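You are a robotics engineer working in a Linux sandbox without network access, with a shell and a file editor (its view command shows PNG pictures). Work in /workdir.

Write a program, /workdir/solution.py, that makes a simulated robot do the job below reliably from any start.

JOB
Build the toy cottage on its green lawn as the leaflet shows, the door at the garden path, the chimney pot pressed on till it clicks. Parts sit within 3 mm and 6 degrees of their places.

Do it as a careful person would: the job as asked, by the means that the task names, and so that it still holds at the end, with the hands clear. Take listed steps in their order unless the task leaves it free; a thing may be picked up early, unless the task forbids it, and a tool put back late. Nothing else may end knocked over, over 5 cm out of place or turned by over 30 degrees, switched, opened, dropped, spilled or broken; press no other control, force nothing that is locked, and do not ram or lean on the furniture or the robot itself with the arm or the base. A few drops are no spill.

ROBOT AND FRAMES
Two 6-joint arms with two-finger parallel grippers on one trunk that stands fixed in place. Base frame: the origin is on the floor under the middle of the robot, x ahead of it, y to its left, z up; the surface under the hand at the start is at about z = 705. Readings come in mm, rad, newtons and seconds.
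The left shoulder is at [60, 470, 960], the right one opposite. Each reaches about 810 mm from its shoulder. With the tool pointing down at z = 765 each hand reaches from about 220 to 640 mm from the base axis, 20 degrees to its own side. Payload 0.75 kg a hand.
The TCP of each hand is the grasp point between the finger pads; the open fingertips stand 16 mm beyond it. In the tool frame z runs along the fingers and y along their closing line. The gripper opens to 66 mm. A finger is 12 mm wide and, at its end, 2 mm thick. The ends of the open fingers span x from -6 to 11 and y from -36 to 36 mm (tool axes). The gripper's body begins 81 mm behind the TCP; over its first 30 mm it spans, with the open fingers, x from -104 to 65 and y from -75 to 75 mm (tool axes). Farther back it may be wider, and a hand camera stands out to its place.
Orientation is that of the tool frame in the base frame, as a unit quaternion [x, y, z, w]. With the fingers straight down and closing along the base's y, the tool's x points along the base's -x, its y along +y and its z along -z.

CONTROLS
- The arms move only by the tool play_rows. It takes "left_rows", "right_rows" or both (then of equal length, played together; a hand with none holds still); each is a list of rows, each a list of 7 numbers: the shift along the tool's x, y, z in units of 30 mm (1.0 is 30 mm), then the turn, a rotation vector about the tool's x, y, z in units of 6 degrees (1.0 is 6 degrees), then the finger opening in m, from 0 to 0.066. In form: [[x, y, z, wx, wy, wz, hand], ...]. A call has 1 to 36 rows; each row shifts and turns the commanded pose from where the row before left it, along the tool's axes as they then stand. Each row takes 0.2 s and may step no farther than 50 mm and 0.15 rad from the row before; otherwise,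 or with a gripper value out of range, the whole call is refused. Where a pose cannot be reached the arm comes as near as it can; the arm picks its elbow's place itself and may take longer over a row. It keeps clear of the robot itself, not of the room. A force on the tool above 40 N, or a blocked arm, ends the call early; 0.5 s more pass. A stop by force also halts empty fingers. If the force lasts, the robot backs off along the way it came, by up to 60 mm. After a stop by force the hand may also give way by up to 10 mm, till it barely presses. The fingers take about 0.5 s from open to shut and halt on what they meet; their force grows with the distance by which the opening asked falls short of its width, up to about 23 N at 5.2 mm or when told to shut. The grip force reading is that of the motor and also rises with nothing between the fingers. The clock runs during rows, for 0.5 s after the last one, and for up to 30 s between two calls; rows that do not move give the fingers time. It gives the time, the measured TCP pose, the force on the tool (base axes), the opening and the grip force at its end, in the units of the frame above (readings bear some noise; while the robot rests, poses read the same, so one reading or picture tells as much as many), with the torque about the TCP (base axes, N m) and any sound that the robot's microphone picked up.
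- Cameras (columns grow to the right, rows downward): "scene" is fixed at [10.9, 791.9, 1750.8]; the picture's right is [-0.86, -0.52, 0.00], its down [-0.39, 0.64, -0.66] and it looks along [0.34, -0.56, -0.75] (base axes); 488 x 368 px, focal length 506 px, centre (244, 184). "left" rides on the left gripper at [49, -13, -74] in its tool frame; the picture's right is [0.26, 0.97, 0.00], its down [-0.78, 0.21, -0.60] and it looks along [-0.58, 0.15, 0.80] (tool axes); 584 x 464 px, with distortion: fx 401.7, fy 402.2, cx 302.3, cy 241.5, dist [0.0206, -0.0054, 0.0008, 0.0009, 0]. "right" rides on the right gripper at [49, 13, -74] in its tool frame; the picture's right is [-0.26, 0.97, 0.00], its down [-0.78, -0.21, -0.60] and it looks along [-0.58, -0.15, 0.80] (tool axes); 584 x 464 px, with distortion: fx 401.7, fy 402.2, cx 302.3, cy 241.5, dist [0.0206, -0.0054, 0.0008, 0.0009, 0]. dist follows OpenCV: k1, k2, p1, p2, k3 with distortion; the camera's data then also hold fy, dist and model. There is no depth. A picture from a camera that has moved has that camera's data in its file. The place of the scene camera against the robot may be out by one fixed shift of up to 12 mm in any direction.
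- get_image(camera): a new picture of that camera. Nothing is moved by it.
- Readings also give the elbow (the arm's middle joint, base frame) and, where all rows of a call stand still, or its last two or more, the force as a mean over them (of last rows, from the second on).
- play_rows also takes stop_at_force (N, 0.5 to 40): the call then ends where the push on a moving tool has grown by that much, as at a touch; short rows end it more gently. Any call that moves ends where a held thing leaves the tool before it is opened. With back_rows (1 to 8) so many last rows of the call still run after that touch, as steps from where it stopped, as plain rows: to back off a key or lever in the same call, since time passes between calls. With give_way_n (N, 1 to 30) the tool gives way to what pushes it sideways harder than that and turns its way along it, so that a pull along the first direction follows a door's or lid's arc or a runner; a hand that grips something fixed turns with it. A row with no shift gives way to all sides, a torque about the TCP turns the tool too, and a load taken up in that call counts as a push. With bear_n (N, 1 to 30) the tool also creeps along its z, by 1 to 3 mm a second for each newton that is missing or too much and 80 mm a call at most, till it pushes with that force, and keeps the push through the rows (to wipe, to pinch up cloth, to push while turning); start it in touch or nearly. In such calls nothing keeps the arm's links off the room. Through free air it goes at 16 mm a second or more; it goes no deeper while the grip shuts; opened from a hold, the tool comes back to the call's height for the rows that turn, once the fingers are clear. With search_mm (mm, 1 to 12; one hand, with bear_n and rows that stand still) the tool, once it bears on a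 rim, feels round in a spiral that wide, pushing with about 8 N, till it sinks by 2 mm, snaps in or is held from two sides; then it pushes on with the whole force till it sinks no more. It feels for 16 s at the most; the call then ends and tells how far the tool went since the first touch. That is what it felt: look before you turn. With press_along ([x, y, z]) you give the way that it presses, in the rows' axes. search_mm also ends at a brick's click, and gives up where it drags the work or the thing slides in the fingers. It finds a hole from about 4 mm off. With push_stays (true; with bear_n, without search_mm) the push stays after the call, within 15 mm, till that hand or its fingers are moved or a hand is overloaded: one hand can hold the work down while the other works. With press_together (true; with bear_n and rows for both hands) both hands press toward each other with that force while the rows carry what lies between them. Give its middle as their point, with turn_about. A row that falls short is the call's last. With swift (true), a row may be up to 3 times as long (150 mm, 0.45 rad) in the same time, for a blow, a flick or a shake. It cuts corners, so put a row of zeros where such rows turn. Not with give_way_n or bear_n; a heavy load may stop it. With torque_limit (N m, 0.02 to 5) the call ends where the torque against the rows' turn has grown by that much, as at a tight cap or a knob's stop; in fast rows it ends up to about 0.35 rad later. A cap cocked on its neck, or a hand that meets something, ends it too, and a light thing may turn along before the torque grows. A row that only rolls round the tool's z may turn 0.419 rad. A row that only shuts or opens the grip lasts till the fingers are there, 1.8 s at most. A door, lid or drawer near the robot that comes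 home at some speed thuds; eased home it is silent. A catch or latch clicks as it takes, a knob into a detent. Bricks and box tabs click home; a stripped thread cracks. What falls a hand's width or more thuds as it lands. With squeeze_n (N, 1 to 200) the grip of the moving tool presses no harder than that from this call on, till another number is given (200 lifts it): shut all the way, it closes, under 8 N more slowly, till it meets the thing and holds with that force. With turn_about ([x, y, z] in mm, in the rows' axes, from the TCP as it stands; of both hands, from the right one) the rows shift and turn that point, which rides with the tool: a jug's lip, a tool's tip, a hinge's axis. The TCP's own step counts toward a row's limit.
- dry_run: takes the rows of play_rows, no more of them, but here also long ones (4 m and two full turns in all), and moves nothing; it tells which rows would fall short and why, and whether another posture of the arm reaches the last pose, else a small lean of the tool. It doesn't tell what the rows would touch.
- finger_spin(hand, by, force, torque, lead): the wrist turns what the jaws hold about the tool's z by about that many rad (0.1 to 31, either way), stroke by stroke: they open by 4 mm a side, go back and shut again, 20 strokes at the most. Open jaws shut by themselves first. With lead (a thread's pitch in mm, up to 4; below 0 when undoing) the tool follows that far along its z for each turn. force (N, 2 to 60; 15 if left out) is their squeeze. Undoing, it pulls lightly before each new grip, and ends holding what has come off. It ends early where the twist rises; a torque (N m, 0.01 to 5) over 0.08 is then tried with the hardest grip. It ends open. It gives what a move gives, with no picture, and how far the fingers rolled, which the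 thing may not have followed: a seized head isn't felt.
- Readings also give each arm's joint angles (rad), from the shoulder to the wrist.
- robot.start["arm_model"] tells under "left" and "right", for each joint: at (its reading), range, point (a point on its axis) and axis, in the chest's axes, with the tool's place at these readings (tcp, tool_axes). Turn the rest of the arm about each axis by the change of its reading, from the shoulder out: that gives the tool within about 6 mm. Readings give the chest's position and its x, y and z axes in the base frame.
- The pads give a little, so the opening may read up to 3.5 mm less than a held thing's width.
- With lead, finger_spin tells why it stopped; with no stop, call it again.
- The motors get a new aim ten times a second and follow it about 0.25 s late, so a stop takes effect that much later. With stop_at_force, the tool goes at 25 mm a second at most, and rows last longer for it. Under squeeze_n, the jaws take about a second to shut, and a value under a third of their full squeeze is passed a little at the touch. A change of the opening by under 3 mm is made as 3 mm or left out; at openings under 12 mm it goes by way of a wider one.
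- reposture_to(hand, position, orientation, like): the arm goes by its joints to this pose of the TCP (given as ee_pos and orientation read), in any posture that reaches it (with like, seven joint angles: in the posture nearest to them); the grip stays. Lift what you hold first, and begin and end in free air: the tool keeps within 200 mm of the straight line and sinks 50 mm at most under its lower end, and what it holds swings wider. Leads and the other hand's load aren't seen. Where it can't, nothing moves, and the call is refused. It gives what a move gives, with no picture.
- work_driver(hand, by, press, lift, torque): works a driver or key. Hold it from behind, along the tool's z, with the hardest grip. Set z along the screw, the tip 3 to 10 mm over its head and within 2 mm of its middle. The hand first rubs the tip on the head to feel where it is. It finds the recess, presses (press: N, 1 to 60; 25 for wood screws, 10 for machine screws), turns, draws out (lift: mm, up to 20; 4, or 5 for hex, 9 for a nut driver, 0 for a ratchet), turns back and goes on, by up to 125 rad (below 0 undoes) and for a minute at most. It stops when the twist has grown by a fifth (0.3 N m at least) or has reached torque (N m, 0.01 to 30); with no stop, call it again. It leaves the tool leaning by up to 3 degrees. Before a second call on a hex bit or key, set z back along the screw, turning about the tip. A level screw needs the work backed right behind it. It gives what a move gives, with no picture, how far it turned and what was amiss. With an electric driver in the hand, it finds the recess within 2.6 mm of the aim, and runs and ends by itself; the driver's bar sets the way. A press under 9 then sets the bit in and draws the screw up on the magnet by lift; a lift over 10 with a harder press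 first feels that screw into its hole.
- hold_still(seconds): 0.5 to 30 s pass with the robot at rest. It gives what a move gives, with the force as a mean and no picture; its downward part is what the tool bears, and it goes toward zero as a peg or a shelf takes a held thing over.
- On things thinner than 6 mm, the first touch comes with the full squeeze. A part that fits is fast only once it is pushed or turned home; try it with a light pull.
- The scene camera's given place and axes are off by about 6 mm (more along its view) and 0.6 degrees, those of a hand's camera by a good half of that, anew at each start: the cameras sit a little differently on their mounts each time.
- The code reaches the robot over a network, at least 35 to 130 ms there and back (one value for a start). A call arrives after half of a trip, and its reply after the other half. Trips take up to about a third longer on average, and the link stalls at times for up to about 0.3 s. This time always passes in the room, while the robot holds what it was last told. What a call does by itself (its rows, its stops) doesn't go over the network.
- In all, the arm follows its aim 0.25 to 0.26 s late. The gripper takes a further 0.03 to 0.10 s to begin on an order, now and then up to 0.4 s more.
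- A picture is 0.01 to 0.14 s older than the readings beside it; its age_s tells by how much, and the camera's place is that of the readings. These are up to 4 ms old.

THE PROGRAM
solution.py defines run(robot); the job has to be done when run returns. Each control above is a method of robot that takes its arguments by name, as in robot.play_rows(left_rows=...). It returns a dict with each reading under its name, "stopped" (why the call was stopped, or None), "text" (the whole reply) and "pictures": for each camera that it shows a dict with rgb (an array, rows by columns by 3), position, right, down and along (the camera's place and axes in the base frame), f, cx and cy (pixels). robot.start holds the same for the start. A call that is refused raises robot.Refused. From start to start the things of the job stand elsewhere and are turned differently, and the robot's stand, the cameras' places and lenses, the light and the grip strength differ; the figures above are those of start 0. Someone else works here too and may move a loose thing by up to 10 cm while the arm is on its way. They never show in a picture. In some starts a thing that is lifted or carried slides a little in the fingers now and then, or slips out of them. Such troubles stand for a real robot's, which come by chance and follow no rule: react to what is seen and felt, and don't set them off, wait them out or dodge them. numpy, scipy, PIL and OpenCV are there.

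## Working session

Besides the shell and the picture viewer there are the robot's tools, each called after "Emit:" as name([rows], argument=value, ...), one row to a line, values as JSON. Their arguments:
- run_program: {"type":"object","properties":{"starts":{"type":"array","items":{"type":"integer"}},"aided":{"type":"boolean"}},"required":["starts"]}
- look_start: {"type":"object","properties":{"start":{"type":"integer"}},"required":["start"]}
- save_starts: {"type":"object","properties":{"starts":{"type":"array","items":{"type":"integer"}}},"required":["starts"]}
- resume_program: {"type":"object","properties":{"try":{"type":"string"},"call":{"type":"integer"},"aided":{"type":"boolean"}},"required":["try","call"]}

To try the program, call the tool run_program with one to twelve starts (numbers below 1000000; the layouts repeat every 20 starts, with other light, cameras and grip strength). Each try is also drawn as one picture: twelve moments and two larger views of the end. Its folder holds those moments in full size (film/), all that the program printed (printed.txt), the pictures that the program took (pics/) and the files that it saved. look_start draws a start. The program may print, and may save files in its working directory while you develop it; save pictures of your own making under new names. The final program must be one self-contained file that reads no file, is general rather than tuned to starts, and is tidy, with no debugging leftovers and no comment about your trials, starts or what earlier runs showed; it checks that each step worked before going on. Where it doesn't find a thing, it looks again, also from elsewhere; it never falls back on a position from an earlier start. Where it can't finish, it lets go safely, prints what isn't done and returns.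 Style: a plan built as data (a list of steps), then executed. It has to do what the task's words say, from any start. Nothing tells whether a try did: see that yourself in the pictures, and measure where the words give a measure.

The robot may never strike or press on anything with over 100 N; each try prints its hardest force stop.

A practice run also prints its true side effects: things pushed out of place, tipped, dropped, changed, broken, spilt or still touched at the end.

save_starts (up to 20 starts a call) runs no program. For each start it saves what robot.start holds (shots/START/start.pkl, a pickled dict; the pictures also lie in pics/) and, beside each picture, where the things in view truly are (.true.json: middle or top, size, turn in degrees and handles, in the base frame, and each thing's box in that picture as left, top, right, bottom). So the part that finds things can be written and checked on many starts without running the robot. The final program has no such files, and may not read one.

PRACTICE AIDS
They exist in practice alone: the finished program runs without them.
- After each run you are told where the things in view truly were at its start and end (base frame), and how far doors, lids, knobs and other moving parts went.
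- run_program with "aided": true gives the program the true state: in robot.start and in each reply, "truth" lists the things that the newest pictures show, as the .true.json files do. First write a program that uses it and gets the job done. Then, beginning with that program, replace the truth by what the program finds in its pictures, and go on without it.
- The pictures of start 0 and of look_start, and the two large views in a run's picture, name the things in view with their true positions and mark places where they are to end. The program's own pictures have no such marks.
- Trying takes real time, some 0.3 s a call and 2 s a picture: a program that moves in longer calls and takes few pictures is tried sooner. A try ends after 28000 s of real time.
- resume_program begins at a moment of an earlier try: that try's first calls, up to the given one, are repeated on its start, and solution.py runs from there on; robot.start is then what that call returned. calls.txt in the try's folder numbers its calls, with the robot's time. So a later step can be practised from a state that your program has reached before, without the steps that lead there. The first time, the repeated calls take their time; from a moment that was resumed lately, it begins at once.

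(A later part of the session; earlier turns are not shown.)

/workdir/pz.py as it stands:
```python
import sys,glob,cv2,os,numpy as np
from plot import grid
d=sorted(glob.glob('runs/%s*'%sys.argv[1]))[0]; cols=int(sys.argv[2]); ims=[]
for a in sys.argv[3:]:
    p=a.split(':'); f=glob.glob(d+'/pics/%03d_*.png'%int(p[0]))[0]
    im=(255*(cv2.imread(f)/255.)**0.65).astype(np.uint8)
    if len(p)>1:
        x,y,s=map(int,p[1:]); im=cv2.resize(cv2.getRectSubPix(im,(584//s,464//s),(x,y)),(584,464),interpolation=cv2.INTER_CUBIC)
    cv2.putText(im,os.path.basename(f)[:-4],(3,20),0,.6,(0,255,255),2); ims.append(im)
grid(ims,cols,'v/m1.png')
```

```bash
cd /workdir && sed -n 300,332p src/h_job.py; cat src/f_rig.py
```

```text
    def settle(self, arm, target, about, loose, within):
        """Gets a frame on the held part down to within this height over the target.

        While the part stands on an edge, it is swayed, and now and then lifted, lined up and lowered anew.
        """
        rig, frame = self.rig, arm.held.local @ about
        for count in range(12):
            height = (arm.placed() @ frame - target)[2, 3]
            if height < within:
                return
            if count % 4 < 3:
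                rig.nudge(arm, pose(2 * around(count)) @ target, frame, loose)
            else:
                rig.hone(arm, above(target, height + 2.5), frame, loose, 4)
                rig.creep(arm, above(target, height + 1.5), target, frame, loose)
            note('feel', tw(to_twist(inverse(target) @ arm.held.placed() @ about)), arm.force)
        if (arm.placed() @ frame - target)[2, 3] > within:
            raise Trouble(f"the {arm.held.name} is caught")

    def ease(self, arm, stages, about, loose):
        """Leads a frame on the held part through these poses, and makes sure that nothing holds it up."""
        for first, last in zip(stages, stages[1:]):
            self.rig.creep(arm, first, last, arm.held.local @ about, loose)
            note('ease', tw(to_twist(inverse(last) @ arm.held.placed() @ about)), arm.force)
            self.settle(arm, last, about, loose, 3.0)

    def lower(self, arm, target):
        """Lowers the held part along its guides."""
        for _ in range(2):
            self.rig.glide(arm, target, arm.held.local, 6.0)
            note('lower', tw(to_twist(inverse(target) @ arm.held.placed())), arm.force)
            if (arm.held.placed() - target)[2, 3] < 5.0:


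# ---------------------------------------------------------------- room to move

class Space:
    """The room that one arm has while everything else stands still."""

    ENOUGH, APART = 30.0, 22.0

    def __init__(self, rig, arm, without=(), openings=()):
        self.rig, self.arm, self.other = rig, arm, rig.other(arm)
        self.moving = arm.pieces(*(openings or [arm.opening]))
        if arm.held and arm.held not in without:
            self.moving.append((arm.held.shape, arm.held.local, 0.0))
        self.still = [(body.shape, inverse(body.placed()), 0.0) for body in rig.world.bodies
                      if body.shape and body.root() not in rig.arms and body not in without]
        self.without, self.theirs, self.their_links = without, [], np.zeros((0, 3))
        if self.other not in without:
            self.mind(self.other.true_angles())

    def mind(self, angles):
        """Keeps clear of the other arm in this posture, too."""
        back = self.other.placed() @ inverse(self.other.chain.tool(angles))
        self.theirs += [(body.shape, inverse(body.placed()) @ back, self.APART) for body in self.rig.world.bodies
                        if body.shape and body.root() is self.other and body not in self.without]
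        self.their_links = np.vstack([self.their_links, self.other.chain.beads(angles)])

    def clearance(self, angles):
        """The least distance, beyond what is wanted in any case, from the arm in this posture to anything."""
        tool, links = self.arm.chain.tool(angles), self.arm.chain.beads(angles)
        least = min(self.ENOUGH, self.rig.bounds(links[2:]).min() - Chain.THICKNESS)
        for shape, back, spare in self.still + self.theirs:
            least = min(least, shape.distances(apply(back, links)).min() - Chain.THICKNESS - spare)
        if len(self.their_links):
            apart = np.linalg.norm(links[:, None] - self.their_links, axis=2).min()
            least = min(least, apart - 2 * Chain.THICKNESS - self.APART)
        for shape, local, own_spare in self.moving:
            placed = tool @ local
            least = min(least, self.rig.bounds(apply(placed, shape.points)).min() - 4.5 * own_spare)
            if len(self.their_links):
                apart = shape.distances(apply(inverse(placed), self.their_links)).min()
                least = min(least, apart - Chain.THICKNESS - self.APART)
            for other, back, spare in self.still + self.theirs:
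                if least > -1:
                    spare += own_spare
                    least = other.distance(shape, back @ placed, least + spare) - spare
        return least

    def passable(self, first, last, margins):
        """Whether the joints can go evenly from one posture to the other, with the margins at its ends."""
        count = int(np.abs(last - first) @ (650, 650, 500, 300, 300, 120) / 30) + 2
        shares = np.arange(1, count) / count
        for share in shares[np.argsort(np.abs(shares - 0.5) % 0.25)]:
            needed = min(18.0, margins[0] + 6 * share * count - 6, margins[1] + 6 * (1 - share) * count - 6)
            if self.clearance(first + share * (last - first)) < needed:
                return False
        return True

    def route(self, first, last):
        """Postures by which the arm gets from the first to the last one."""
        chain = self.arm.chain
        ends = [(posture, self.clearance(posture)) for posture in (first, last)]
        if self.passable(first, last, (ends[0][1], ends[1][1])):
            return [last]
        trees = [[(posture, margin, [posture])] for posture, margin in ends]
        for attempt in range(300):
            near, far = trees[attempt % 2], trees[1 - attempt % 2]
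            start, margin, path = near[self.rig.world.random.integers(len(near))]
            tool = chain.tool(start)
            if attempt < 6:
                tool[:3, 3] += (40 + 25 * attempt) * (UP - 0.2 * unit(tool[:3, 3] - chain.shoulder))
                between = chain.nearest(tool, start)
            else:
                between = start + self.rig.world.random.random() * (far[0][0] - start) * self.rig.world.random.random(6)
                between += self.rig.world.random.normal((0, -0.15, -0.05, 0, 0, 0), (0.15, 0.2, 0.2, 0.3, 0.3, 0.3))
            if chain.slack(between) < 0.05 or chain.stretch(chain.tool(between)) < 30 or self.clearance(between) < 18 \
                    or not self.passable(start, between, (margin, 18)):
                continue
            near.append((between, 18, path + [between]))
            for end, end_margin, rest in far[:1] + far[1:][-3:]:
                if self.passable(between, end, (18, end_margin)):
                    whole = path + [between] + rest[::-1]
                    return (whole[::-1] if attempt % 2 else whole)[1:]
        raise NoWay(f"the {self.arm.name} arm finds no free way")


# ---------------------------------------------------------------- moving and looking

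class Rig:
    """The robot: moves its arms against their friction, and keeps the world up to date."""

    def __init__(self, robot):
        self.robot, self.world = robot, World()
        self.left, self.right = self.arms = [Arm(self.world, side, robot.start) for side in ("left", "right")]
        self.back = 520.0
        self.heard = ""

    def other(self, arm):
        return self.right if arm is self.left else self.left

    def bounds(self, points):
        """How far points keep from the table, the robot's trunk and whatever stands behind the kit."""
        x, _, z = points.T
        behind = np.maximum(0.92 * (self.back - x) + 0.38 * (z - TABLE), z - TABLE - 290)
        return np.minimum.reduce([z - TABLE, behind, np.maximum(x - 125, z - 1010)])

    def call(self, arm, control, **arguments):
        """Uses a control that moves this arm."""
        try:
            reply = getattr(self.robot, control)(**arguments)
        except self.robot.Refused as refusal:
            raise NoWay(f"the {arm.name} arm was refused a move: {refusal}") from None
        for each in self.arms:
            each.read(reply)
        self.heard += str(reply.get("heard") or "")
        if reply["stopped"]:
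            arm.aim = None
            raise Trouble(f"the {arm.name} arm was stopped: {reply['stopped']}")

    def play(self, arm, aims, still, **options):
        """Sends the arm's command through these joint angles."""
        tools = [arm.chain.tool(aim) for aim in [arm.aim, *aims]]
        rows = []
        for first, last in zip(tools, tools[1:]):
            far, angle = gap(first, last)
            count = int(max(far / 45, angle / 0.14)) + 1
            stages = [blend(first, last, k / count) for k in range(count + 1)]
            rows += [to_twist(inverse(a) @ b) / np.repeat([30, 6 * DEG], 3) for a, b in zip(stages, stages[1:])]
        rows = [[*map(float, row), arm.asked / 1000] for row in rows + [np.zeros(6)] * still]
        arm.aim = aims[-1] if aims else arm.aim
        for first in range(0, len(rows), 36):
            self.call(arm, "play_rows", **{f"{arm.name}_rows": rows[first:first + 36]}, **options)

    def grip(self, arm, opening, newtons=200):
        arm.asked = float(opening)
        self.play(arm, [], 3, squeeze_n=newtons)

    def steer(self, arm, goals):
        """Leads the joints through these readings, making up for the lag that friction gives them."""
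        start = last = arm.angles
        lag, aims = arm.aim - arm.angles, []
        arm.drift *= np.exp(-np.abs(goals[-1] - start).max() / 0.05)
        for goal in goals:
            moving = np.abs(goal - last) > 3e-4
            needed = np.where(moving, np.where(goal > last, *arm.lags(goal)), lag)
            if np.abs(needed - lag).max() > 0.012:
                aims.append(last + needed)
            lag, last = needed, np.where(moving, goal, last)
            aims.append(last + lag)
        self.play(arm, aims, 1)
        arm.learn(start)

    def bear(self, arm, aim, force):
        """Has the tool push with about this force more than it does with that command."""
        levers = arm.chain.rates(arm.true_angles(), pose(arm.placed()[:3, 3]))[:3]
        self.play(arm, [aim + force @ levers * arm.COMPLIANCE], 2)

    def go(self, arm, postures, opening=None):
        """Travels to the first posture, once the other hand, if it is empty, is out of the way of them all."""
        other, opening = self.other(arm), arm.asked if opening is None else opening
        if opening < arm.asked:
            self.grip(arm, opening)
        with_it, without_it = Space(self, arm), Space(self, arm, [other])
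        if not other.held and any(with_it.clearance(posture) < min(without_it.clearance(posture), 10) - 0.1
                                  for posture in postures):
            self.park(other)
        try:
            self.travel(arm, postures[0])
        except NoWay:
            if other.held:
                raise
            self.park(other)
            self.travel(arm, postures[0])
        if opening > arm.asked:
            self.grip(arm, opening)

    def park(self, arm):
        side = np.sign(arm.chain.shoulder[1])
        posture, _ = min(arm.postures(shift(340, 400 * side, 1010) @ DOWNWARD), key=lambda option: option[1])
        if np.abs(posture - arm.true_angles()).max() > 0.15:
            self.travel(arm, posture)

    def travel(self, arm, posture):
        """Takes the arm to a posture through free air."""
        for stage in Space(self, arm).route(arm.true_angles(), posture):
            self.swing(arm, stage)

    def swing(self, arm, posture, splits=2):
        """Moves the joints evenly to a posture. If the robot refuses that, it goes in halves, and at last by rows."""
        arm.drift[:] = 0
        reading = posture - arm.error_at(posture)
        try:
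            self.command(arm, reading + np.where(reading > arm.angles, *arm.lags(reading)))
        except NoWay:
            if splits:
                for stage in ((arm.true_angles() + posture) / 2, posture):
                    self.swing(arm, stage, splits - 1)
            else:
                note('by rows', arm.angles, reading)
                count = int(np.abs(reading - arm.angles).max() / 0.05) + 2
                self.steer(arm, list(np.linspace(arm.angles, reading, count)[1:]))
                note('by rows, missed', arm.angles - reading)
                if np.abs(arm.angles - reading).max() > 0.1:
                    arm.aim = None
                    raise NoWay(f"the {arm.name} arm can't get there") from None

    def command(self, arm, aim):
        """Sets the arm's command to these joint angles, whatever it was."""
        tool, like = arm.chain.tool(aim), np.zeros(7)
        like[Chain.JOINTS] = aim * arm.chain.signs
        self.call(arm, "reposture_to", hand=arm.name, position=tool[:3, 3].tolist(), like=like.tolist(),
                  orientation=Rotation.from_matrix(tool[:3, :3]).as_quat().tolist())
        arm.aim = aim

    def relax(self, arm):
        """Takes all push out of the command of an arm that was stopped or is caught."""
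        arm.drift[:], arm.aim = 0, arm.angles
        with suppress(NoWay):
            self.command(arm, arm.angles + arm.lags(arm.angles).mean(0))

    def glide(self, arm, target, about=np.eye(4), step=8.0):
        """Moves a frame on the tool straight to the target."""
        posture = arm.true_angles()
        start = arm.chain.tool(posture) @ about
        far, angle = gap(start, target)
        count = int(max(far, 150 * angle) / step) + 1
        goals = []
        for k in range(1, count + 1):
            posture = arm.chain.nearest(blend(start, target, k / count) @ inverse(about), posture)
            goals.append(posture - arm.error_at(posture))
        self.steer(arm, goals)

    def nudge(self, arm, target, about, loose):
        """One small move toward the target. The wrist, which moves by jerks, is used only where it is needed."""
        frame = arm.placed() @ about
        rates = arm.chain.rates(arm.true_angles(), frame) / loose[:, None]
        miss = to_twist(inverse(frame) @ target) / loose
        used = np.ones(6, bool)
        for _ in range(3):
            change = np.zeros(6)
            change[used] = np.linalg.solve(rates[:, used].T @ rates[:, used] + np.eye(used.sum()) / 0.04 ** 2,
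                                           rates[:, used].T @ miss)
            used &= np.abs(change) > np.array([0.4, 0.6, 0.9, 4, 3.5, 5]) * 1e-3
        self.steer(arm, [arm.angles + change * used])

    def hone(self, arm, target, about, loose, tries=6):
        """Nudges till a frame on the tool is at the target, within these bounds along its own axes."""
        for _ in range(tries):
            if (np.abs(to_twist(inverse(arm.placed() @ about) @ target)) < loose).all():
                break
            self.nudge(arm, target, about, loose)

    def creep(self, arm, first, last, about, loose):
        """Leads a frame on the tool from one pose to another in short moves, each of which corrects the one before."""
        far, angle = gap(first, last)
        count = int(max(far, 100 * angle) / 2.3) + 1
        for k in range(1, count + 1):
            self.nudge(arm, blend(first, last, k / count), about, loose)

    def shoot(self, arm):
        arm.expose(self.robot.get_image(camera=arm.name)["pictures"][arm.name])
        return arm.picture

    def vantage(self, space, bodies, focus, known, distances):
        """The free posture from which the camera adds most to what is known of the bodies at the focus, or None."""
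        arm, options, loose = space.arm, [], spreads(0.4, 1.2, 0.5, 0.6)
        to_tool = spin(x=-0.06) @ inverse(arm.camera.local)
        for azimuth, tilt, roll, distance in itertools.product(range(0, 360, 24), (15, 32, 46, 57, 67),
                                                               range(0, 360, 36), distances):
            axes = about_z(azimuth * DEG) @ about_y(np.pi - tilt * DEG) @ about_z(roll * DEG)
            tool = pose(focus[:3, 3] - distance * axes[:, 2], axes) @ to_tool
            options += [(cost + 0.15 * np.abs(posture - arm.angles).sum(), (azimuth, tilt, distance), posture)
                        for posture, cost in arm.postures(tool)]
        best, tried = (np.inf, None), set()
        for cost, place, posture in sorted(options, key=lambda option: option[0]):
            if cost > best[0] or len(tried) > 60:
                break
            if place not in tried and space.clearance(posture) >= 19:
                tried.add(place)
                with arm.imagined(posture):
                    information = known + self.world.insight(arm.picture, arm.camera, bodies, focus)
                left = np.linalg.inv(information * np.outer(loose, loose) + np.eye(6) / 25)
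                best = min(best, (cost + 1.5 * np.log(1 + 3 * np.einsum("kii", left).sum()), posture),
                           key=lambda option: option[0])
        return best[1]
```

```bash
cd /workdir && cat src/c_world.py src/d_shapes.py src/g_parts.py src/i_plan.py
```

```text
# ---------------------------------------------------------------- what is known of the room

Outline = namedtuple("Outline", "pixels normals inner outer weights blur per_twist owners")
Match = namedtuple("Match", "share count")


def spreads(across, upward, tilt, yaw):
    """The uncertainty of a pose, from mm and degrees."""
    return np.array([across, across, upward, tilt * DEG, tilt * DEG, yaw * DEG])


class Body:
    """A rigid thing whose pose on its parent is known with some uncertainty."""

    def __init__(self, world, name, parent, local, spread, shape=None):
        self.world, self.name, self.parent, self.local, self.shape = world, name, parent, local, shape
        self.slot = world.add(self, spread)

    def root(self):
        return self if self.parent is None else self.parent.root()

    def placed(self):
        return self.local if self.parent is None else self.parent.placed() @ self.local

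    def response(self):
        """The twist of the body, in the base frame, for each unit of error in the world's state."""
        result = np.zeros((6, len(self.world.covariance))) if self.parent is None else self.parent.response()
        result[:, self.slot] += adjoint(self.placed())
        return result

    def correct(self, error):
        self.local = self.local @ from_twist(error)

    def loosen(self, spread, about=np.eye(4)):
        """Allows for the body having moved by about that much, in the given frame on it."""
        moved = adjoint(about) * spread
        self.world.covariance[self.slot, self.slot] += moved @ moved.T

    def put(self, parent, local, spread, about=np.eye(4)):
        """Replaces what is known of the body."""
        self.parent, self.local = parent, local
        self.world.covariance[self.slot] = 0
        self.world.covariance[:, self.slot] = 0
        self.loosen(spread, about)

    def hang_on(self, parent):
        """Lets the body ride on another one from now on, where it is."""
        placed = self.placed()
        change = np.eye(len(self.world.covariance))
        change[self.slot] = adjoint(inverse(placed)) @ (self.response() - (parent.response() if parent else 0))
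        self.world.covariance = change @ self.world.covariance @ change.T
        self.parent, self.local = parent, inverse(parent.placed()) @ placed if parent else placed

    def tie(self, other, about, target, spread):
        """Takes in that a frame on the body lies at the target, a pose that rides on the other body."""
        back = inverse(self.placed() @ about)
        response = self.response() - (other.response() if other else 0)
        self.world.measure(adjoint(back) @ response, to_twist(back @ target), spread)


class World:
    """A Kalman filter over all bodies, corrected by the outlines that pictures show."""

    POINT_SPACING = 5.0
    POINTS_ALIKE = 8.0

    def __init__(self):
        self.bodies = []
        self.covariance = np.zeros((0, 0))
        self.random = np.random.default_rng(0)

    def add(self, body, spread):
        size = len(self.covariance)
        slot = slice(size, size + len(spread))
        self.covariance = np.pad(self.covariance, (0, len(spread)))
        self.covariance[slot, slot] = np.diag(np.square(spread))
        self.bodies.append(body)
        return slot

    def snapshot(self):
        return [(body.parent, body.local) for body in self.bodies], self.covariance.copy()

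    def restore(self, snapshot):
        for body, (parent, local) in zip(self.bodies, snapshot[0]):
            body.parent, body.local = parent, local
        self.covariance = snapshot[1].copy()

    def correct(self, error):
        for body in self.bodies:
            body.correct(error[body.slot])

    def measure(self, response, residual, spread):
        """Takes in a linear measurement of the state's error."""
        cross = self.covariance @ response.T
        gain = cross @ np.linalg.inv(response @ cross + np.diag(np.square(spread)))
        self.correct(gain @ residual)
        self.covariance = self.covariance - gain @ cross.T

    def cast(self, origin, rays, without=()):
        far, colour = np.full(len(rays), np.inf), np.zeros(len(rays), int)
        for body in self.bodies:
            if body.shape and body not in without:
                back = inverse(body.placed())
                its_far, its_colour = body.shape.cast(apply(back, origin), rays @ back[:3, :3].T)
                colour = np.where(its_far < far, its_colour, colour)
                far = np.minimum(far, its_far)
        return far, colour

    def outline(self, picture, camera, bodies, without=()):
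        """The points of the bodies' outlines at which the picture should show a change of colour."""
        view = camera.placed()
        eye, axes = view[:3, 3], view[:3, :3]
        pieces = []
        for number, body in enumerate(bodies):
            placed = body.placed()
            points, normals, colours, weights = body.shape.outline(apply(inverse(placed), eye),
                                                                   self.POINT_SPACING / picture.focal[0])
            pieces.append(((apply(placed, points) - eye) @ axes, normals @ placed[:3, :3].T @ axes, colours,
                           weights, np.full(len(points), number)))
        points, normals, inner, weights, owners = map(np.concatenate, zip(*pieces))
        pixels, normals = picture.project(points), unit(normals[:, :2])
        keep = np.flatnonzero((points[:, 2] > 15) & picture.holds(pixels))
        sides = np.vstack([pixels[keep] + side * normals[keep] for side in (-0.02, -2.0, 2.5)])
        far, colour = (a.reshape(3, -1) for a in self.cast(eye, picture.rays(sides) @ axes.T, without))
        distance = np.linalg.norm(points[keep], axis=1)
        seen = ((far[0] > distance - 1.5) & (colour[0] == inner[keep]) & (colour[1] == inner[keep])
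                & (colour[2] != inner[keep]) & (far[2] > distance - 10))
        keep, outer = keep[seen], colour[2][seen]
        points, normals, owners = points[keep], normals[keep], owners[keep]
        depth = points[:, 2:]
        pull = normals * picture.focal / depth
        pull = np.hstack([pull, -(pull * points[:, :2]).sum(1, keepdims=True) / depth]) @ axes.T
        per_twist = np.hstack([pull, np.cross(points @ axes.T + eye, pull)])
        blur = np.hypot(0.45, 0.15 * picture.focal[0] / depth[:, 0])
        return Outline(pixels[keep], normals, inner[keep], outer, weights[keep], blur, per_twist, owners)

    def response(self, outline, camera, bodies):
        """How many pixels each point of the outline moves for each unit of error in the state."""
        result, of_camera = np.zeros((len(outline.owners), len(self.covariance))), camera.response()
        for number, body in enumerate(bodies):
            own = outline.owners == number
            result[own] = outline.per_twist[own] @ (body.response() - of_camera)
        return result

    def insight(self, picture, camera, bodies, frame):
        """For each body, the information on its twist in this frame that a picture would give."""
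        outline = self.outline(picture, camera, bodies)
        sharpness = np.sqrt(outline.weights / self.POINTS_ALIKE) / outline.blur
        rows = outline.per_twist @ adjoint(frame) * sharpness[:, None]
        return np.array([rows[outline.owners == k].T @ rows[outline.owners == k] for k in range(len(bodies))])

    def match(self, picture, camera, bodies, without=()):
        """Corrects the state by a picture, and tells for each body how well its outline fits."""
        before = self.snapshot()
        values, vectors = np.linalg.eigh(self.covariance)
        root = vectors * np.sqrt(np.maximum(values, 0))
        state = np.zeros(len(root))
        for reach in (1.0, 0.25, 0.0):
            outline = self.outline(picture, camera, bodies, without)
            if len(outline.pixels) < 8:
                self.restore(before)
                return {body: Match(0.0, 0.0) for body in bodies}
            response = self.response(outline, camera, bodies) @ root
            doubt = reach * np.minimum(np.linalg.norm(response, axis=1), 25)
            offsets, suits = picture.find_edges(outline.pixels, outline.normals, outline.inner, outline.outer,
                                                int(2.5 * np.percentile(doubt, 95)) + 4)
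            offsets = offsets + (response @ state)[:, None]
            state, information = self.settle(outline, response, offsets, suits, doubt, state, reach == 1.0)
            self.restore(before)
            self.correct(root @ state)
        self.covariance = root @ np.linalg.solve(np.eye(len(root)) + information, root.T)
        near = np.abs(offsets - (response @ state)[:, None]) < 1.0 + outline.blur[:, None]
        fits = (near & (suits > 0.2)).any(1) * outline.weights
        self.debug = (outline, fits, state)
        counts = [outline.weights[outline.owners == k].sum() for k in range(len(bodies))]
        return {body: Match(fits[outline.owners == k].sum() / max(counts[k], 1e-6), counts[k])
                for k, body in enumerate(bodies)}

    def settle(self, outline, response, offsets, suits, doubt, state, widely):
        """The whitened state that best lays the outline on the edges found, and the information gained."""
        values, vectors = np.linalg.eigh(response.T @ response)
        basis = vectors[:, values > 0.5]
        reduced = response @ basis
        offsets = offsets - (response @ state - reduced @ (basis.T @ state))[:, None]
        weights = outline.weights / self.POINTS_ALIKE

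        def likeness(guess, width):
            return suits * np.exp(-0.5 * ((offsets - (guess @ reduced.T)[..., None]) / width[:, None]) ** 2)

        def score(guess, width):
            return np.log(0.08 + likeness(guess, width).sum(-1)) @ weights - 0.5 * (guess ** 2).sum(-1)

        guesses = [basis.T @ state]
        if widely and np.percentile(doubt, 90) > 2.5:
            draws = self.random.normal(size=(400, basis.shape[1]))
            order = np.argsort(-score(draws, np.hypot(1.0, 0.4 * doubt)) - 0.4 * (draws ** 2).sum(1))
            guesses += list(draws[order[:7]])
        results = []
        for number, guess in enumerate(guesses):
            for share in (1.0, 0.7, 0.5, 0.35, 0.25, 0.17, 0.1, 0.05, 0.0, 0.0, 0.0)[2 if number else 0:]:
                width = np.hypot(1.6 * outline.blur, share * doubt)
                like = likeness(guess, width)
                like /= 0.08 + like.sum(1, keepdims=True)
                strength = weights * (1.6 / width) ** 2
                information = (reduced.T * (strength * like.sum(1))) @ reduced
                guess = np.linalg.solve(np.eye(len(guess)) + information,
                                        reduced.T @ (strength * (like * offsets).sum(1)))
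            results.append((score(guess, width), guess, information))
        _, guess, information = max(results, key=lambda result: result[0])
        return basis @ guess, basis @ information @ basis.T


# ---------------------------------------------------------------- the parts and the hands

SOCKET_DEPTH, POST_HEIGHT, PANEL_HEIGHT, CHIMNEY_HEIGHT, TRAY_FLOOR = 16.0, 99.0, 75.0, 73.3, 6.0
SOCKET = np.array([55.0, 40.0])
POST_SLOTS = [shift(95, y, TRAY_FLOOR) for y in (-78, -26, 26, 78)]
PANEL_SLOTS = [shift(-45, y, TRAY_FLOOR) for y in (-81, -27, 27, 81)]


def tray_shape(holders=()):
    rims = [box((-150, 150), (way * 122, way * 130), (0, 14)) for way in (1, -1)]
    rims += [box((way * 142, way * 150), (-130, 130), (0, 14)) for way in (1, -1)]
    floor = box((-150, 150), (-130, 130), (0, TRAY_FLOOR))
    return Shape([Solid(points, "wood", 0) for points in (floor, *rims, *holders)])


def rack_shape():
    return tray_shape([box((72, 118), (-106, 106), (TRAY_FLOOR, 22))]
                      + [apply(slot, box((-25, 25), (-9, 9), (0, 13))) for slot in PANEL_SLOTS])


def lawn_shape():
    paint = (0, 0.05)
    daisies = ((72.6, -71.6), (42, -68.1), (-44.1, -71.6), (-76.8, -68.3))
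    return Shape([Solid(rounded(95, 85, 12, (-22, 0)), "green", 0.5),
                  Solid(box((-42, 42), (-34, 34), paint), "wood"),
                  Solid(box((-15.5, 15.5), (-84.3, -34), paint), "white")]
                 + [Solid(disc(4.3, paint, x, y, 12), "white") for x, y in daisies])


def post_shape():
    half, groove, core, bevel = 10.0, 3.0, 5.0, 1.8
    bar = np.vstack([box((groove, half), (groove, half), (bevel, POST_HEIGHT - bevel)),
                     box((groove + bevel, half - bevel), (groove + bevel, half - bevel), (0, POST_HEIGHT))])
    return Shape([Solid(box((-core, core), (-core, core), (0, POST_HEIGHT)), "brown")]
                 + [Solid(bar * (x, y, 1), "brown") for x, y in CORNERS])


def panel_shape(length, colour):
    return Shape([Solid(box((-length / 2, length / 2), (-2.5, 2.5), (0, PANEL_HEIGHT)), colour)])


def roof_shape():
    ends, wide, ridge, eave, thick = (-82.0, 82.0), 64.9, 57.3, 9.6, 4.5
    inward = thick * unit(np.array([0, eave - ridge, -wide]))
    slope = np.vstack([box(ends, (0,), (ridge, ridge - thick)), box(ends, (wide,), (eave,)),
                       box(ends, (wide,), (eave,)) + inward])
    gables = np.vstack([box((-70, 70), (0,), (ridge - thick,)), box((-70, 70), (-58.5, 58.5), (8,))])
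    board = box((-78.5, 78.5), (-60.5, 60.5), (0, 8))
    chimney = box((-13.85, 13.85), (-13.85, 13.85), (30, CHIMNEY_HEIGHT))
    peg = np.vstack([disc(2.75, (CHIMNEY_HEIGHT, 80.5), sides=12), disc(1.35, (82,), sides=12)])
    return Shape([Solid(slope, "red"), Solid(slope * (1, -1, 1), "red"), Solid(gables, "white", 0),
                  Solid(board, "wood", 0), Solid(chimney, "white"), Solid(peg, "wood", 0.5)])


def pot_shape():
    body = np.vstack([disc(8.4, (0,)), disc(8.9, (0.5, 20))])
    rim = np.vstack([disc(9.5, (20, 24)), disc(10, (20.5, 23.5))])
    return Shape([Solid(body, "orange"), Solid(rim, "orange")])


def finger_shape(side):
    root = box((-17.0, 18.8), (4.6, 21.9), (-30,))
    blade = np.vstack([box((-0.5, 9.5), (0, 1.7), (16.1,)), root])
    heel = np.vstack([root + (0, 0, 0.5), box((-24, 28), (7, 28), (-48, -56)), box((-18, 20), (8, 28), (-80,))])
    return Shape([Solid(blade * (1, side, 1), "black"), Solid(heel * (1, side, 1), "black", 0)])


def palm_shape():
    block = [(x, y, z) for x, z in ((-90, -92), (-106, -112), (-66, -137), (-50, -112)) for y in (-23, 23)]
    return Shape([Solid(points, "black", 0) for points in (
        box((-16, 24), (-73, 73), (-78, -105)), block, box((-55, 24), (-22, 22), (-105, -140)),
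        box((-28, 28), (-28, 28), (-140, -200)), box((24, 66), (-35, 35), (-66, -111)))])


# ---------------------------------------------------------------- the things of the job

Grasp = namedtuple("Grasp", "tool cost")
NOWHERE = shift(z=-1000)


def grasp(point, way, tilt, depth, cost=0.0, edge=0):
    """The tool on a part: turned and leaning by these degrees, the fingertips that far beyond the point.

    With an edge, -1 or 1, that edge of the fingertips is aimed at the point, rather than their middle.
    """
    tool = shift(*point) @ spin(z=way * DEG) @ DOWNWARD @ spin(y=tilt * DEG) @ shift(4.7 * edge - 4.2, 0, depth - 16)
    return Grasp(tool, cost + (tilt / 40) ** 2 * (1.0 if tilt > 0 else 1.3))


def lying(placed):
    return abs(placed[2, 2]) < 0.5


class Thing(Body):
    """Something to be found: by its colour, in one of the ways that it can rest on the table or a tray."""

    def __init__(self, world, name, shape, colour, rests, unsure=3.0):
        """A rest is a pose over the table and how often it repeats in a turn; its height is unsure by so much."""
        super().__init__(world, name, None, NOWHERE, np.zeros(6), shape)
        self.colour, self.rests, self.unsure = colour, rests, unsure

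    def middle(self):
        return apply(self.placed(), self.shape.middle)

    def known(self):
        return self.middle()[2] > TABLE / 2

    def family(self):
        """The thing and all that rides on it."""
        return [self] + [member for body in self.world.bodies if body.parent is self for member in body.family()]

    def figure(self):
        """The shape that the thing shows, with all that rides on it."""
        back = inverse(self.placed())
        return Shape([Solid(apply(back @ member.placed(), solid.points), solid.colour)
                      for member in self.family() for solid in member.shape.solids if solid.weight])

    def end_for_end(self, placed):
        """This pose, turned half round about the upright through the thing's middle."""
        middle = pose(apply(placed, self.shape.middle))
        return middle @ spin(z=np.pi) @ inverse(middle) @ placed

    def look_alikes(self, placed):
        """The poses in which the thing would look much as in this one: end for end, if it is small and lies."""
        return [self.end_for_end(placed)] if self.shape.radius < 30 and lying(placed) else []

    def upright(self):
        """A frame on the thing, at its middle, with the axes of the base."""
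        return inverse(self.placed()) @ pose(self.middle())


class Part(Thing):
    """A piece of the cottage, with the ways to hold it and the turns that leave it the same."""

    def __init__(self, world, name, shape, colour, rests, width, grasps, handover, turns, entry, hover):
        """The fingers span the width; to hand the part over costs so much. It is carried to the hover height
        over its seat; lowered from there, it first meets something at the entry height."""
        super().__init__(world, name, shape, colour, [(shift(z=TRAY_FLOOR / 2) @ rest, n) for rest, n in rests])
        self.width, self.grasps, self.handover, self.entry, self.hover = width, grasps, handover, entry, hover
        self.twins = [spin(z=2 * np.pi * k / turns) for k in range(turns)]
        self.origin = None

    def fills(self, opening):
        """Whether fingers that have shut to this opening hold the part by its width."""
        return -3.5 < opening - self.width < 2.5


def make_post(world):
    grasps = [grasp((0, 0, height), 0, tilt, 8, cost) for height, cost in ((85, 0.0), (90, 0.4), (55, 0.5), (42, 0.8))
              for tilt in range(-56, 81, 8)]
    rests = [(np.eye(4), 4), (shift(z=10) @ spin(y=90 * DEG), 2)]
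    return Part(world, "post", post_shape(), "brown", rests, 20.0, grasps, 1.2, 4, SOCKET_DEPTH, POST_HEIGHT + 12)


def make_panel(world, length, colour):
    grasps = [grasp((along, 0, 67), 0, tilt, 7, abs(along) / 40) for tilt in range(-56, 65, 8)
              for along in (-24, -16, -8, 0, 8, 16, 24)]
    rests = [(np.eye(4), 2), (shift(z=2.5) @ spin(x=90 * DEG), 1)]
    return Part(world, f"{colour} panel", panel_shape(length, colour), colour, rests, 5.0, grasps, 0.8, 2,
                POST_HEIGHT - SOCKET_DEPTH, POST_HEIGHT + 9)


def make_roof(world):
    grasps = [grasp((0, 0, height), way, tilt, 6, cost) for way, height, cost in ((0, 62, 0.0), (90, 66, 0.4))
              for tilt in range(-56, 57, 8)]
    return Part(world, "roof", roof_shape(), "red", [(np.eye(4), 2)], 27.7, grasps, 4.0, 2, 8.0, 35.0)


def make_pot(world):
    grasps = [Grasp(grasp((0, 0, 12), 0, tilt, 5).tool, 0.3 * (tilt < 0)) for tilt in range(-90, 91, 10)]
    rests = [(np.eye(4), 24), (shift(z=8.9) @ spin(y=87 * DEG), 1), (shift(z=24) @ spin(y=np.pi), 24)]
    return Part(world, "pot", pot_shape(), "orange", rests, 17.8, grasps, 4.0, 24, 8.7, 35.0)


# ---------------------------------------------------------------- the plan

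Step = namedtuple("Step", "words action arguments")


def make_plan(scout, builder):
    """The steps of the leaflet. The lawn's y points away from the garden path."""
    lawn, roof, pot = scout.lawn, scout.roof, scout.pot
    one_side, door, back, other_side = scout.panels
    sockets = [shift(*SOCKET * corner, -SOCKET_DEPTH) for corner in CORNERS]
    sides = [shift(way * SOCKET[0]) @ spin(z=np.pi / 2) for way in (1, -1)]
    left, ahead, right = ((400, y) for y in (320, 0, -320))
    return [
        Step("find the rack", scout.find, (scout.rack, left)),
        Step("find the roof", scout.find, (roof, right)),
        Step("find the lawn", scout.find, (lawn, ahead)),
        *[Step(f"stand post {number} in a socket", builder.fit, (post, lawn, sockets, builder.plant))
          for number, post in enumerate(scout.posts, 1)],
        Step("slide in the back wall", builder.fit, (back, lawn, [shift(y=SOCKET[1])], builder.slide_in)),
        Step("slide in one side wall", builder.fit, (one_side, lawn, sides, builder.slide_in)),
        Step("slide in the other side wall", builder.fit, (other_side, lawn, sides, builder.slide_in)),
        Step("slide in the door at the path", builder.fit, (door, lawn, [shift(y=-SOCKET[1])], builder.slide_in)),
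        Step("set the roof on", builder.fit, (roof, lawn, [shift(z=PANEL_HEIGHT)], builder.sink)),
        Step("find the chimney pot", scout.find, (pot, right)),
        Step("set the pot on the chimney", builder.fit, (pot, roof, [shift(z=CHIMNEY_HEIGHT)], builder.cap)),
        Step("press the pot on till it clicks", builder.press_home, ()),
        Step("check the cottage", scout.inspect, ()),
    ]


def run(robot):
    scout = Scout(Rig(robot))
    builder = Builder(scout)
    plan = make_plan(scout, builder)
    for number, step in enumerate(plan):
        note('=====', step.words)
        try:
            step.action(*step.arguments)
        except Exception as trouble:
            note('EXC', __import__('traceback').format_exc())
            print(f"Gave up: {trouble}.")
            print("Not done:", "; ".join(left.words for left in plan[number:]))
            note('GAVE UP', trouble)
            break
    else:
        print("The cottage is built.")
    builder.stand_down()
```

```bash
cd /workdir && python3 pz.py 048_start6009 2 410 411 425 426 && cat ex11.py ex20.py tracing.py && sed -n 286,300p src/h_job.py
```

```text
_run=run
def run(robot):
  try: _run(robot)
  except Exception:
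    import traceback; say(traceback.format_exc()); print('CRASH')
  finally: finish()
_plant=Builder.plant
SEEN=[]
def plant(self,arm,seat):
    part=arm.held
    if part not in SEEN:
        SEEN.append(part); n=len(SEEN); off={1:(0,7),2:(-7,0),4:(5,-6)}.get(n)
        if off:
            say('FORCED MISS',off)
            self.check_entry=lambda *a: self.watch(arm)
            self.settle=lambda *a: None
            try: return _plant(self,arm,lambda: seat()@shift(*off))
            finally: del self.check_entry, self.settle
    return _plant(self,arm,seat)
Builder.plant=plant
_make=make_plan
def make_plan(scout,builder): return _make(scout,builder)[:7]
_run=run
def run(robot):
  try: _run(robot)
  except Exception:
    import traceback; say(traceback.format_exc()); print('CRASH')
  finally: finish()
# ---- development tracing
TR={'raw':[],'n':0,'steer':[],'calls':0,'truth':None,'log':open('trace.txt','w'),'t0':time.process_time()}
def say(*a): print(*a,file=TR['log'],flush=True)
note=say
def tw(t): return np.r_[t[:3],t[3:]/DEG]
_match=World.match
def match(self,picture,camera,bodies,*a,**k):
    before=[b.placed() for b in bodies]; self.debug=None
    r=_match(self,picture,camera,bodies,*a,**k); TR['n']+=1
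    txt=' '.join('%s %.2f/%d'%(b.name,m.share,m.count) for b,m in r.items() if m.count>2)
    say('  match d%03d call %d'%(TR['n'],TR['calls']),camera.parent.name,txt)
    if self.debug and not TR.get('quiet'): cv2.imwrite('d%03d.jpg'%TR['n'],draw(picture,self,'%d %s'%(TR['n'],txt)),[1,90])
    return r
World.match=match
class Spy:
    def __init__(s,robot,rig): s.r=robot; s.rig=rig; s.Refused=robot.Refused; s.start=robot.start
    def __getattr__(s,control):
        def f(**k):
            try: r=getattr(s.r,control)(**k)
            except Exception as e: say('  REFUSED',control,str(e)[:100],k.get('hand'),np.round(k.get('position',0)),np.array(k.get('like',0))); raise
            if control=='get_image': return r
            TR['calls']+=1; TR['raw'].append((control,k,{a:b for a,b in r.items() if a not in ('pictures','truth','text')},[(a.aim,a.chain.own(r[a.name+'_joint angles'])) for a in s.rig.arms]))
            extra=[l for l in r['text'].split('\n') if l.strip() and 'joints allow' not in l and not l.startswith(('head pan','left_','right_','clock','chest','truth','left joints','right joints'))]
            if r['stopped'] or extra: say('  call',TR['calls'],control,'stopped',r['stopped'],str(extra)[:400])
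            return r
        return f
_init=Rig.__init__
def init(self,robot): _init(self,robot); self.robot=Spy(robot,self)
Rig.__init__=init
_shoot=Rig.shoot
def shoot(self,arm):
    TR['calls']+=1; p=_shoot(self,arm); TR['raw'].append(('shoot',arm.name,p.given,[(a.aim,a.angles) for a in self.arms])); return p
Rig.shoot=shoot
_steer=Rig.steer
def steer(self,arm,goals,*a,**k):
    a0,aim0=arm.angles,arm.aim; r=_steer(self,arm,goals,*a,**k); TR['steer'].append((arm.name,a0,aim0,goals[-1],arm.aim,arm.angles,arm.load,len(goals),arm.force)); return r
Rig.steer=steer
def truth(robot,name):
    return [t for t in robot.start['truth'] if name in t['name']]
def true_pose(t,dz=0): return pose((t['centre'][0],t['centre'][1],t['foot_top_z'][0]+dz),about_z(t['yaw']*DEG))
def finish(): pickle.dump(TR['raw'],open('raw.pkl','wb')); pickle.dump(TR['steer'],open('steer.pkl','wb')); say('cpu',time.process_time()-TR['t0'])
_look=Scout.look
TR['col']=[]
def look(self,*arms,without=()):
    _look(self,*arms,without=without)
    for k,arm in enumerate(arms):
        bodies=list(self.views[arm]); o=self.world.outline(arm.picture,arm.camera,bodies,without)
        TR['col'].append(dict(call=TR['calls']-len(arms)+k+1,arm=arm.name,tint=arm.picture.tint,o={a:np.float32(b) if b.dtype==float else b for a,b in o._asdict().items() if a!='per_twist'},names=[b.name for b in bodies],held=[b.root() in self.rig.arms for b in bodies],m=[tuple(self.views[arm][b]) for b in bodies]))
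Scout.look=look
_finish=finish
def finish(): pickle.dump(TR['col'],open('col.pkl','wb')); _finish()
    def align(self, arm, target, about, loose):
        """Brings a frame on the held part to where the target function says, as both cameras see it."""
        part = arm.held
        self.rig.glide(arm, above(target(), 8), part.local @ about)
        for attempt in range(5):
            self.watch(arm)
            miss = np.abs(to_twist(inverse(part.placed() @ about) @ target()))
            note('align', attempt, tw(miss))
            if np.linalg.norm(miss[:3]) > 4:
                self.rig.glide(arm, above(target(), 1.5), part.local @ about)
            self.rig.hone(arm, target(), part.local @ about, loose, 4)
            if attempt and (miss < 3 * loose).all():
                return
        raise Trouble(f"the {part.name} can't be lined up")
```

View /workdir/v/m1.png

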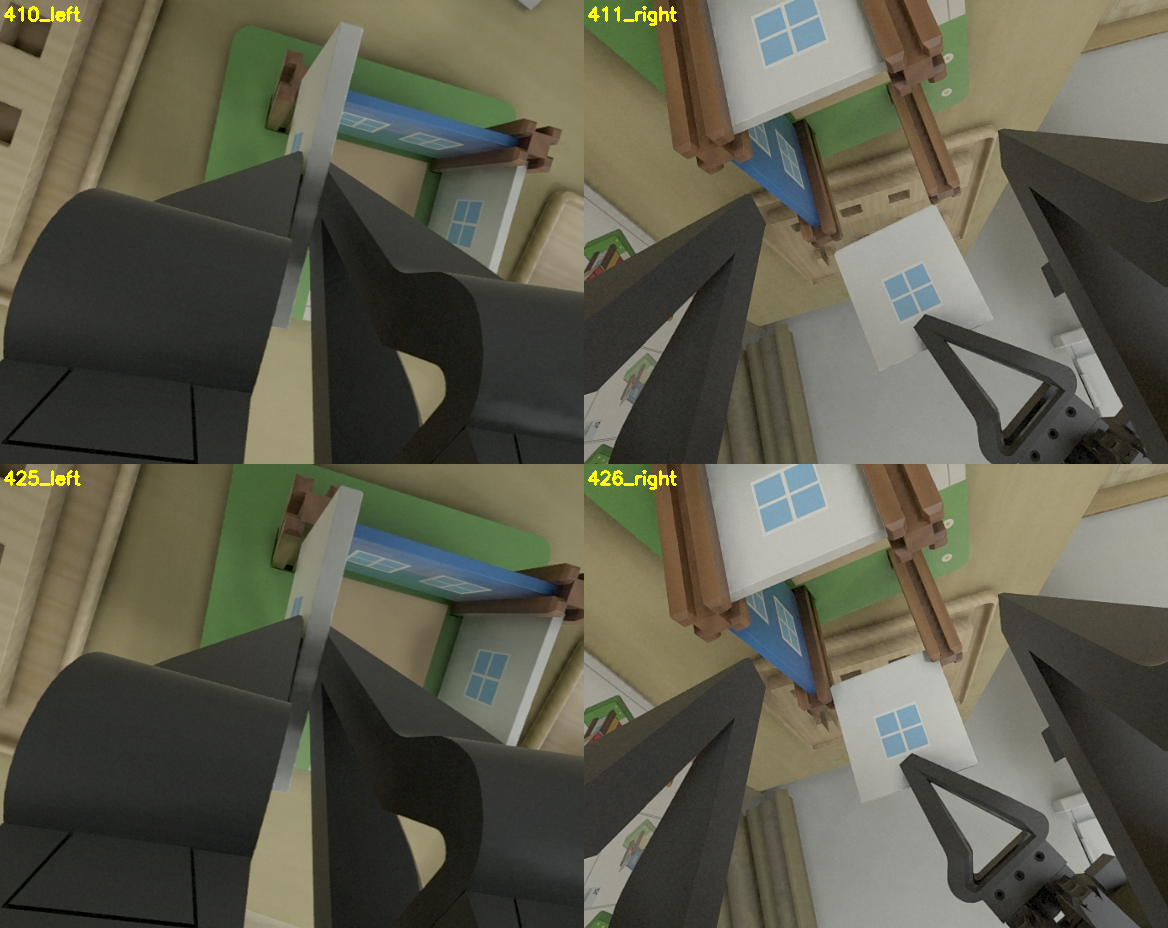

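```bash
cd /workdir && python3 pz.py 048_start6009 2 411:310:230:3 426:310:230:3 410:310:110:3 425:310:110:3; ls runs | tail -20; cat t87.py
```

```text
047_start412
047_start417
048_start6000
048_start6001
048_start6002
048_start6003
048_start6004
048_start6005
048_start6006
048_start6007
048_start6008
048_start6009
049_start6004
049_start6008
049_start6009
050_start6008
051_start6008
052_start6004
053_start6009
054_start6004
import glob,re,numpy as np
np.set_printoptions(precision=2,suppress=True,linewidth=170)
def arr(s): return [np.array(x.split(),float) for x in re.findall(r'\[([^\]]*)\]',s)]
rows=[];n=0
for f in sorted(glob.glob('runs/0[3-4]*/trace.txt')):
    if int(f[5:8])<35: continue
    step='';cur=None
    for l in open(f):
        if l.startswith('====='): step=l
        if 'slide in' not in step: continue
        if l.startswith('entered'): cur=[arr(l)[0]]; rows.append((f[5:-10],step[15:22],cur))
        elif cur is not None and l.startswith(('lower','feel')): cur.append(arr(l)[0])
        elif l.startswith(('SEATED','TROUBLE')): cur=None
print(len(rows),np.bincount([len(c) for _,_,c in rows]))
ok=[c for _,_,c in rows if len(c)==5]; A=np.array(ok); print(A.mean(0)); print(A.std(0)); print(np.abs(A).max(0))
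for r,s,c in rows:
    if len(c)>5: print(r,s); print(np.array(c))
```

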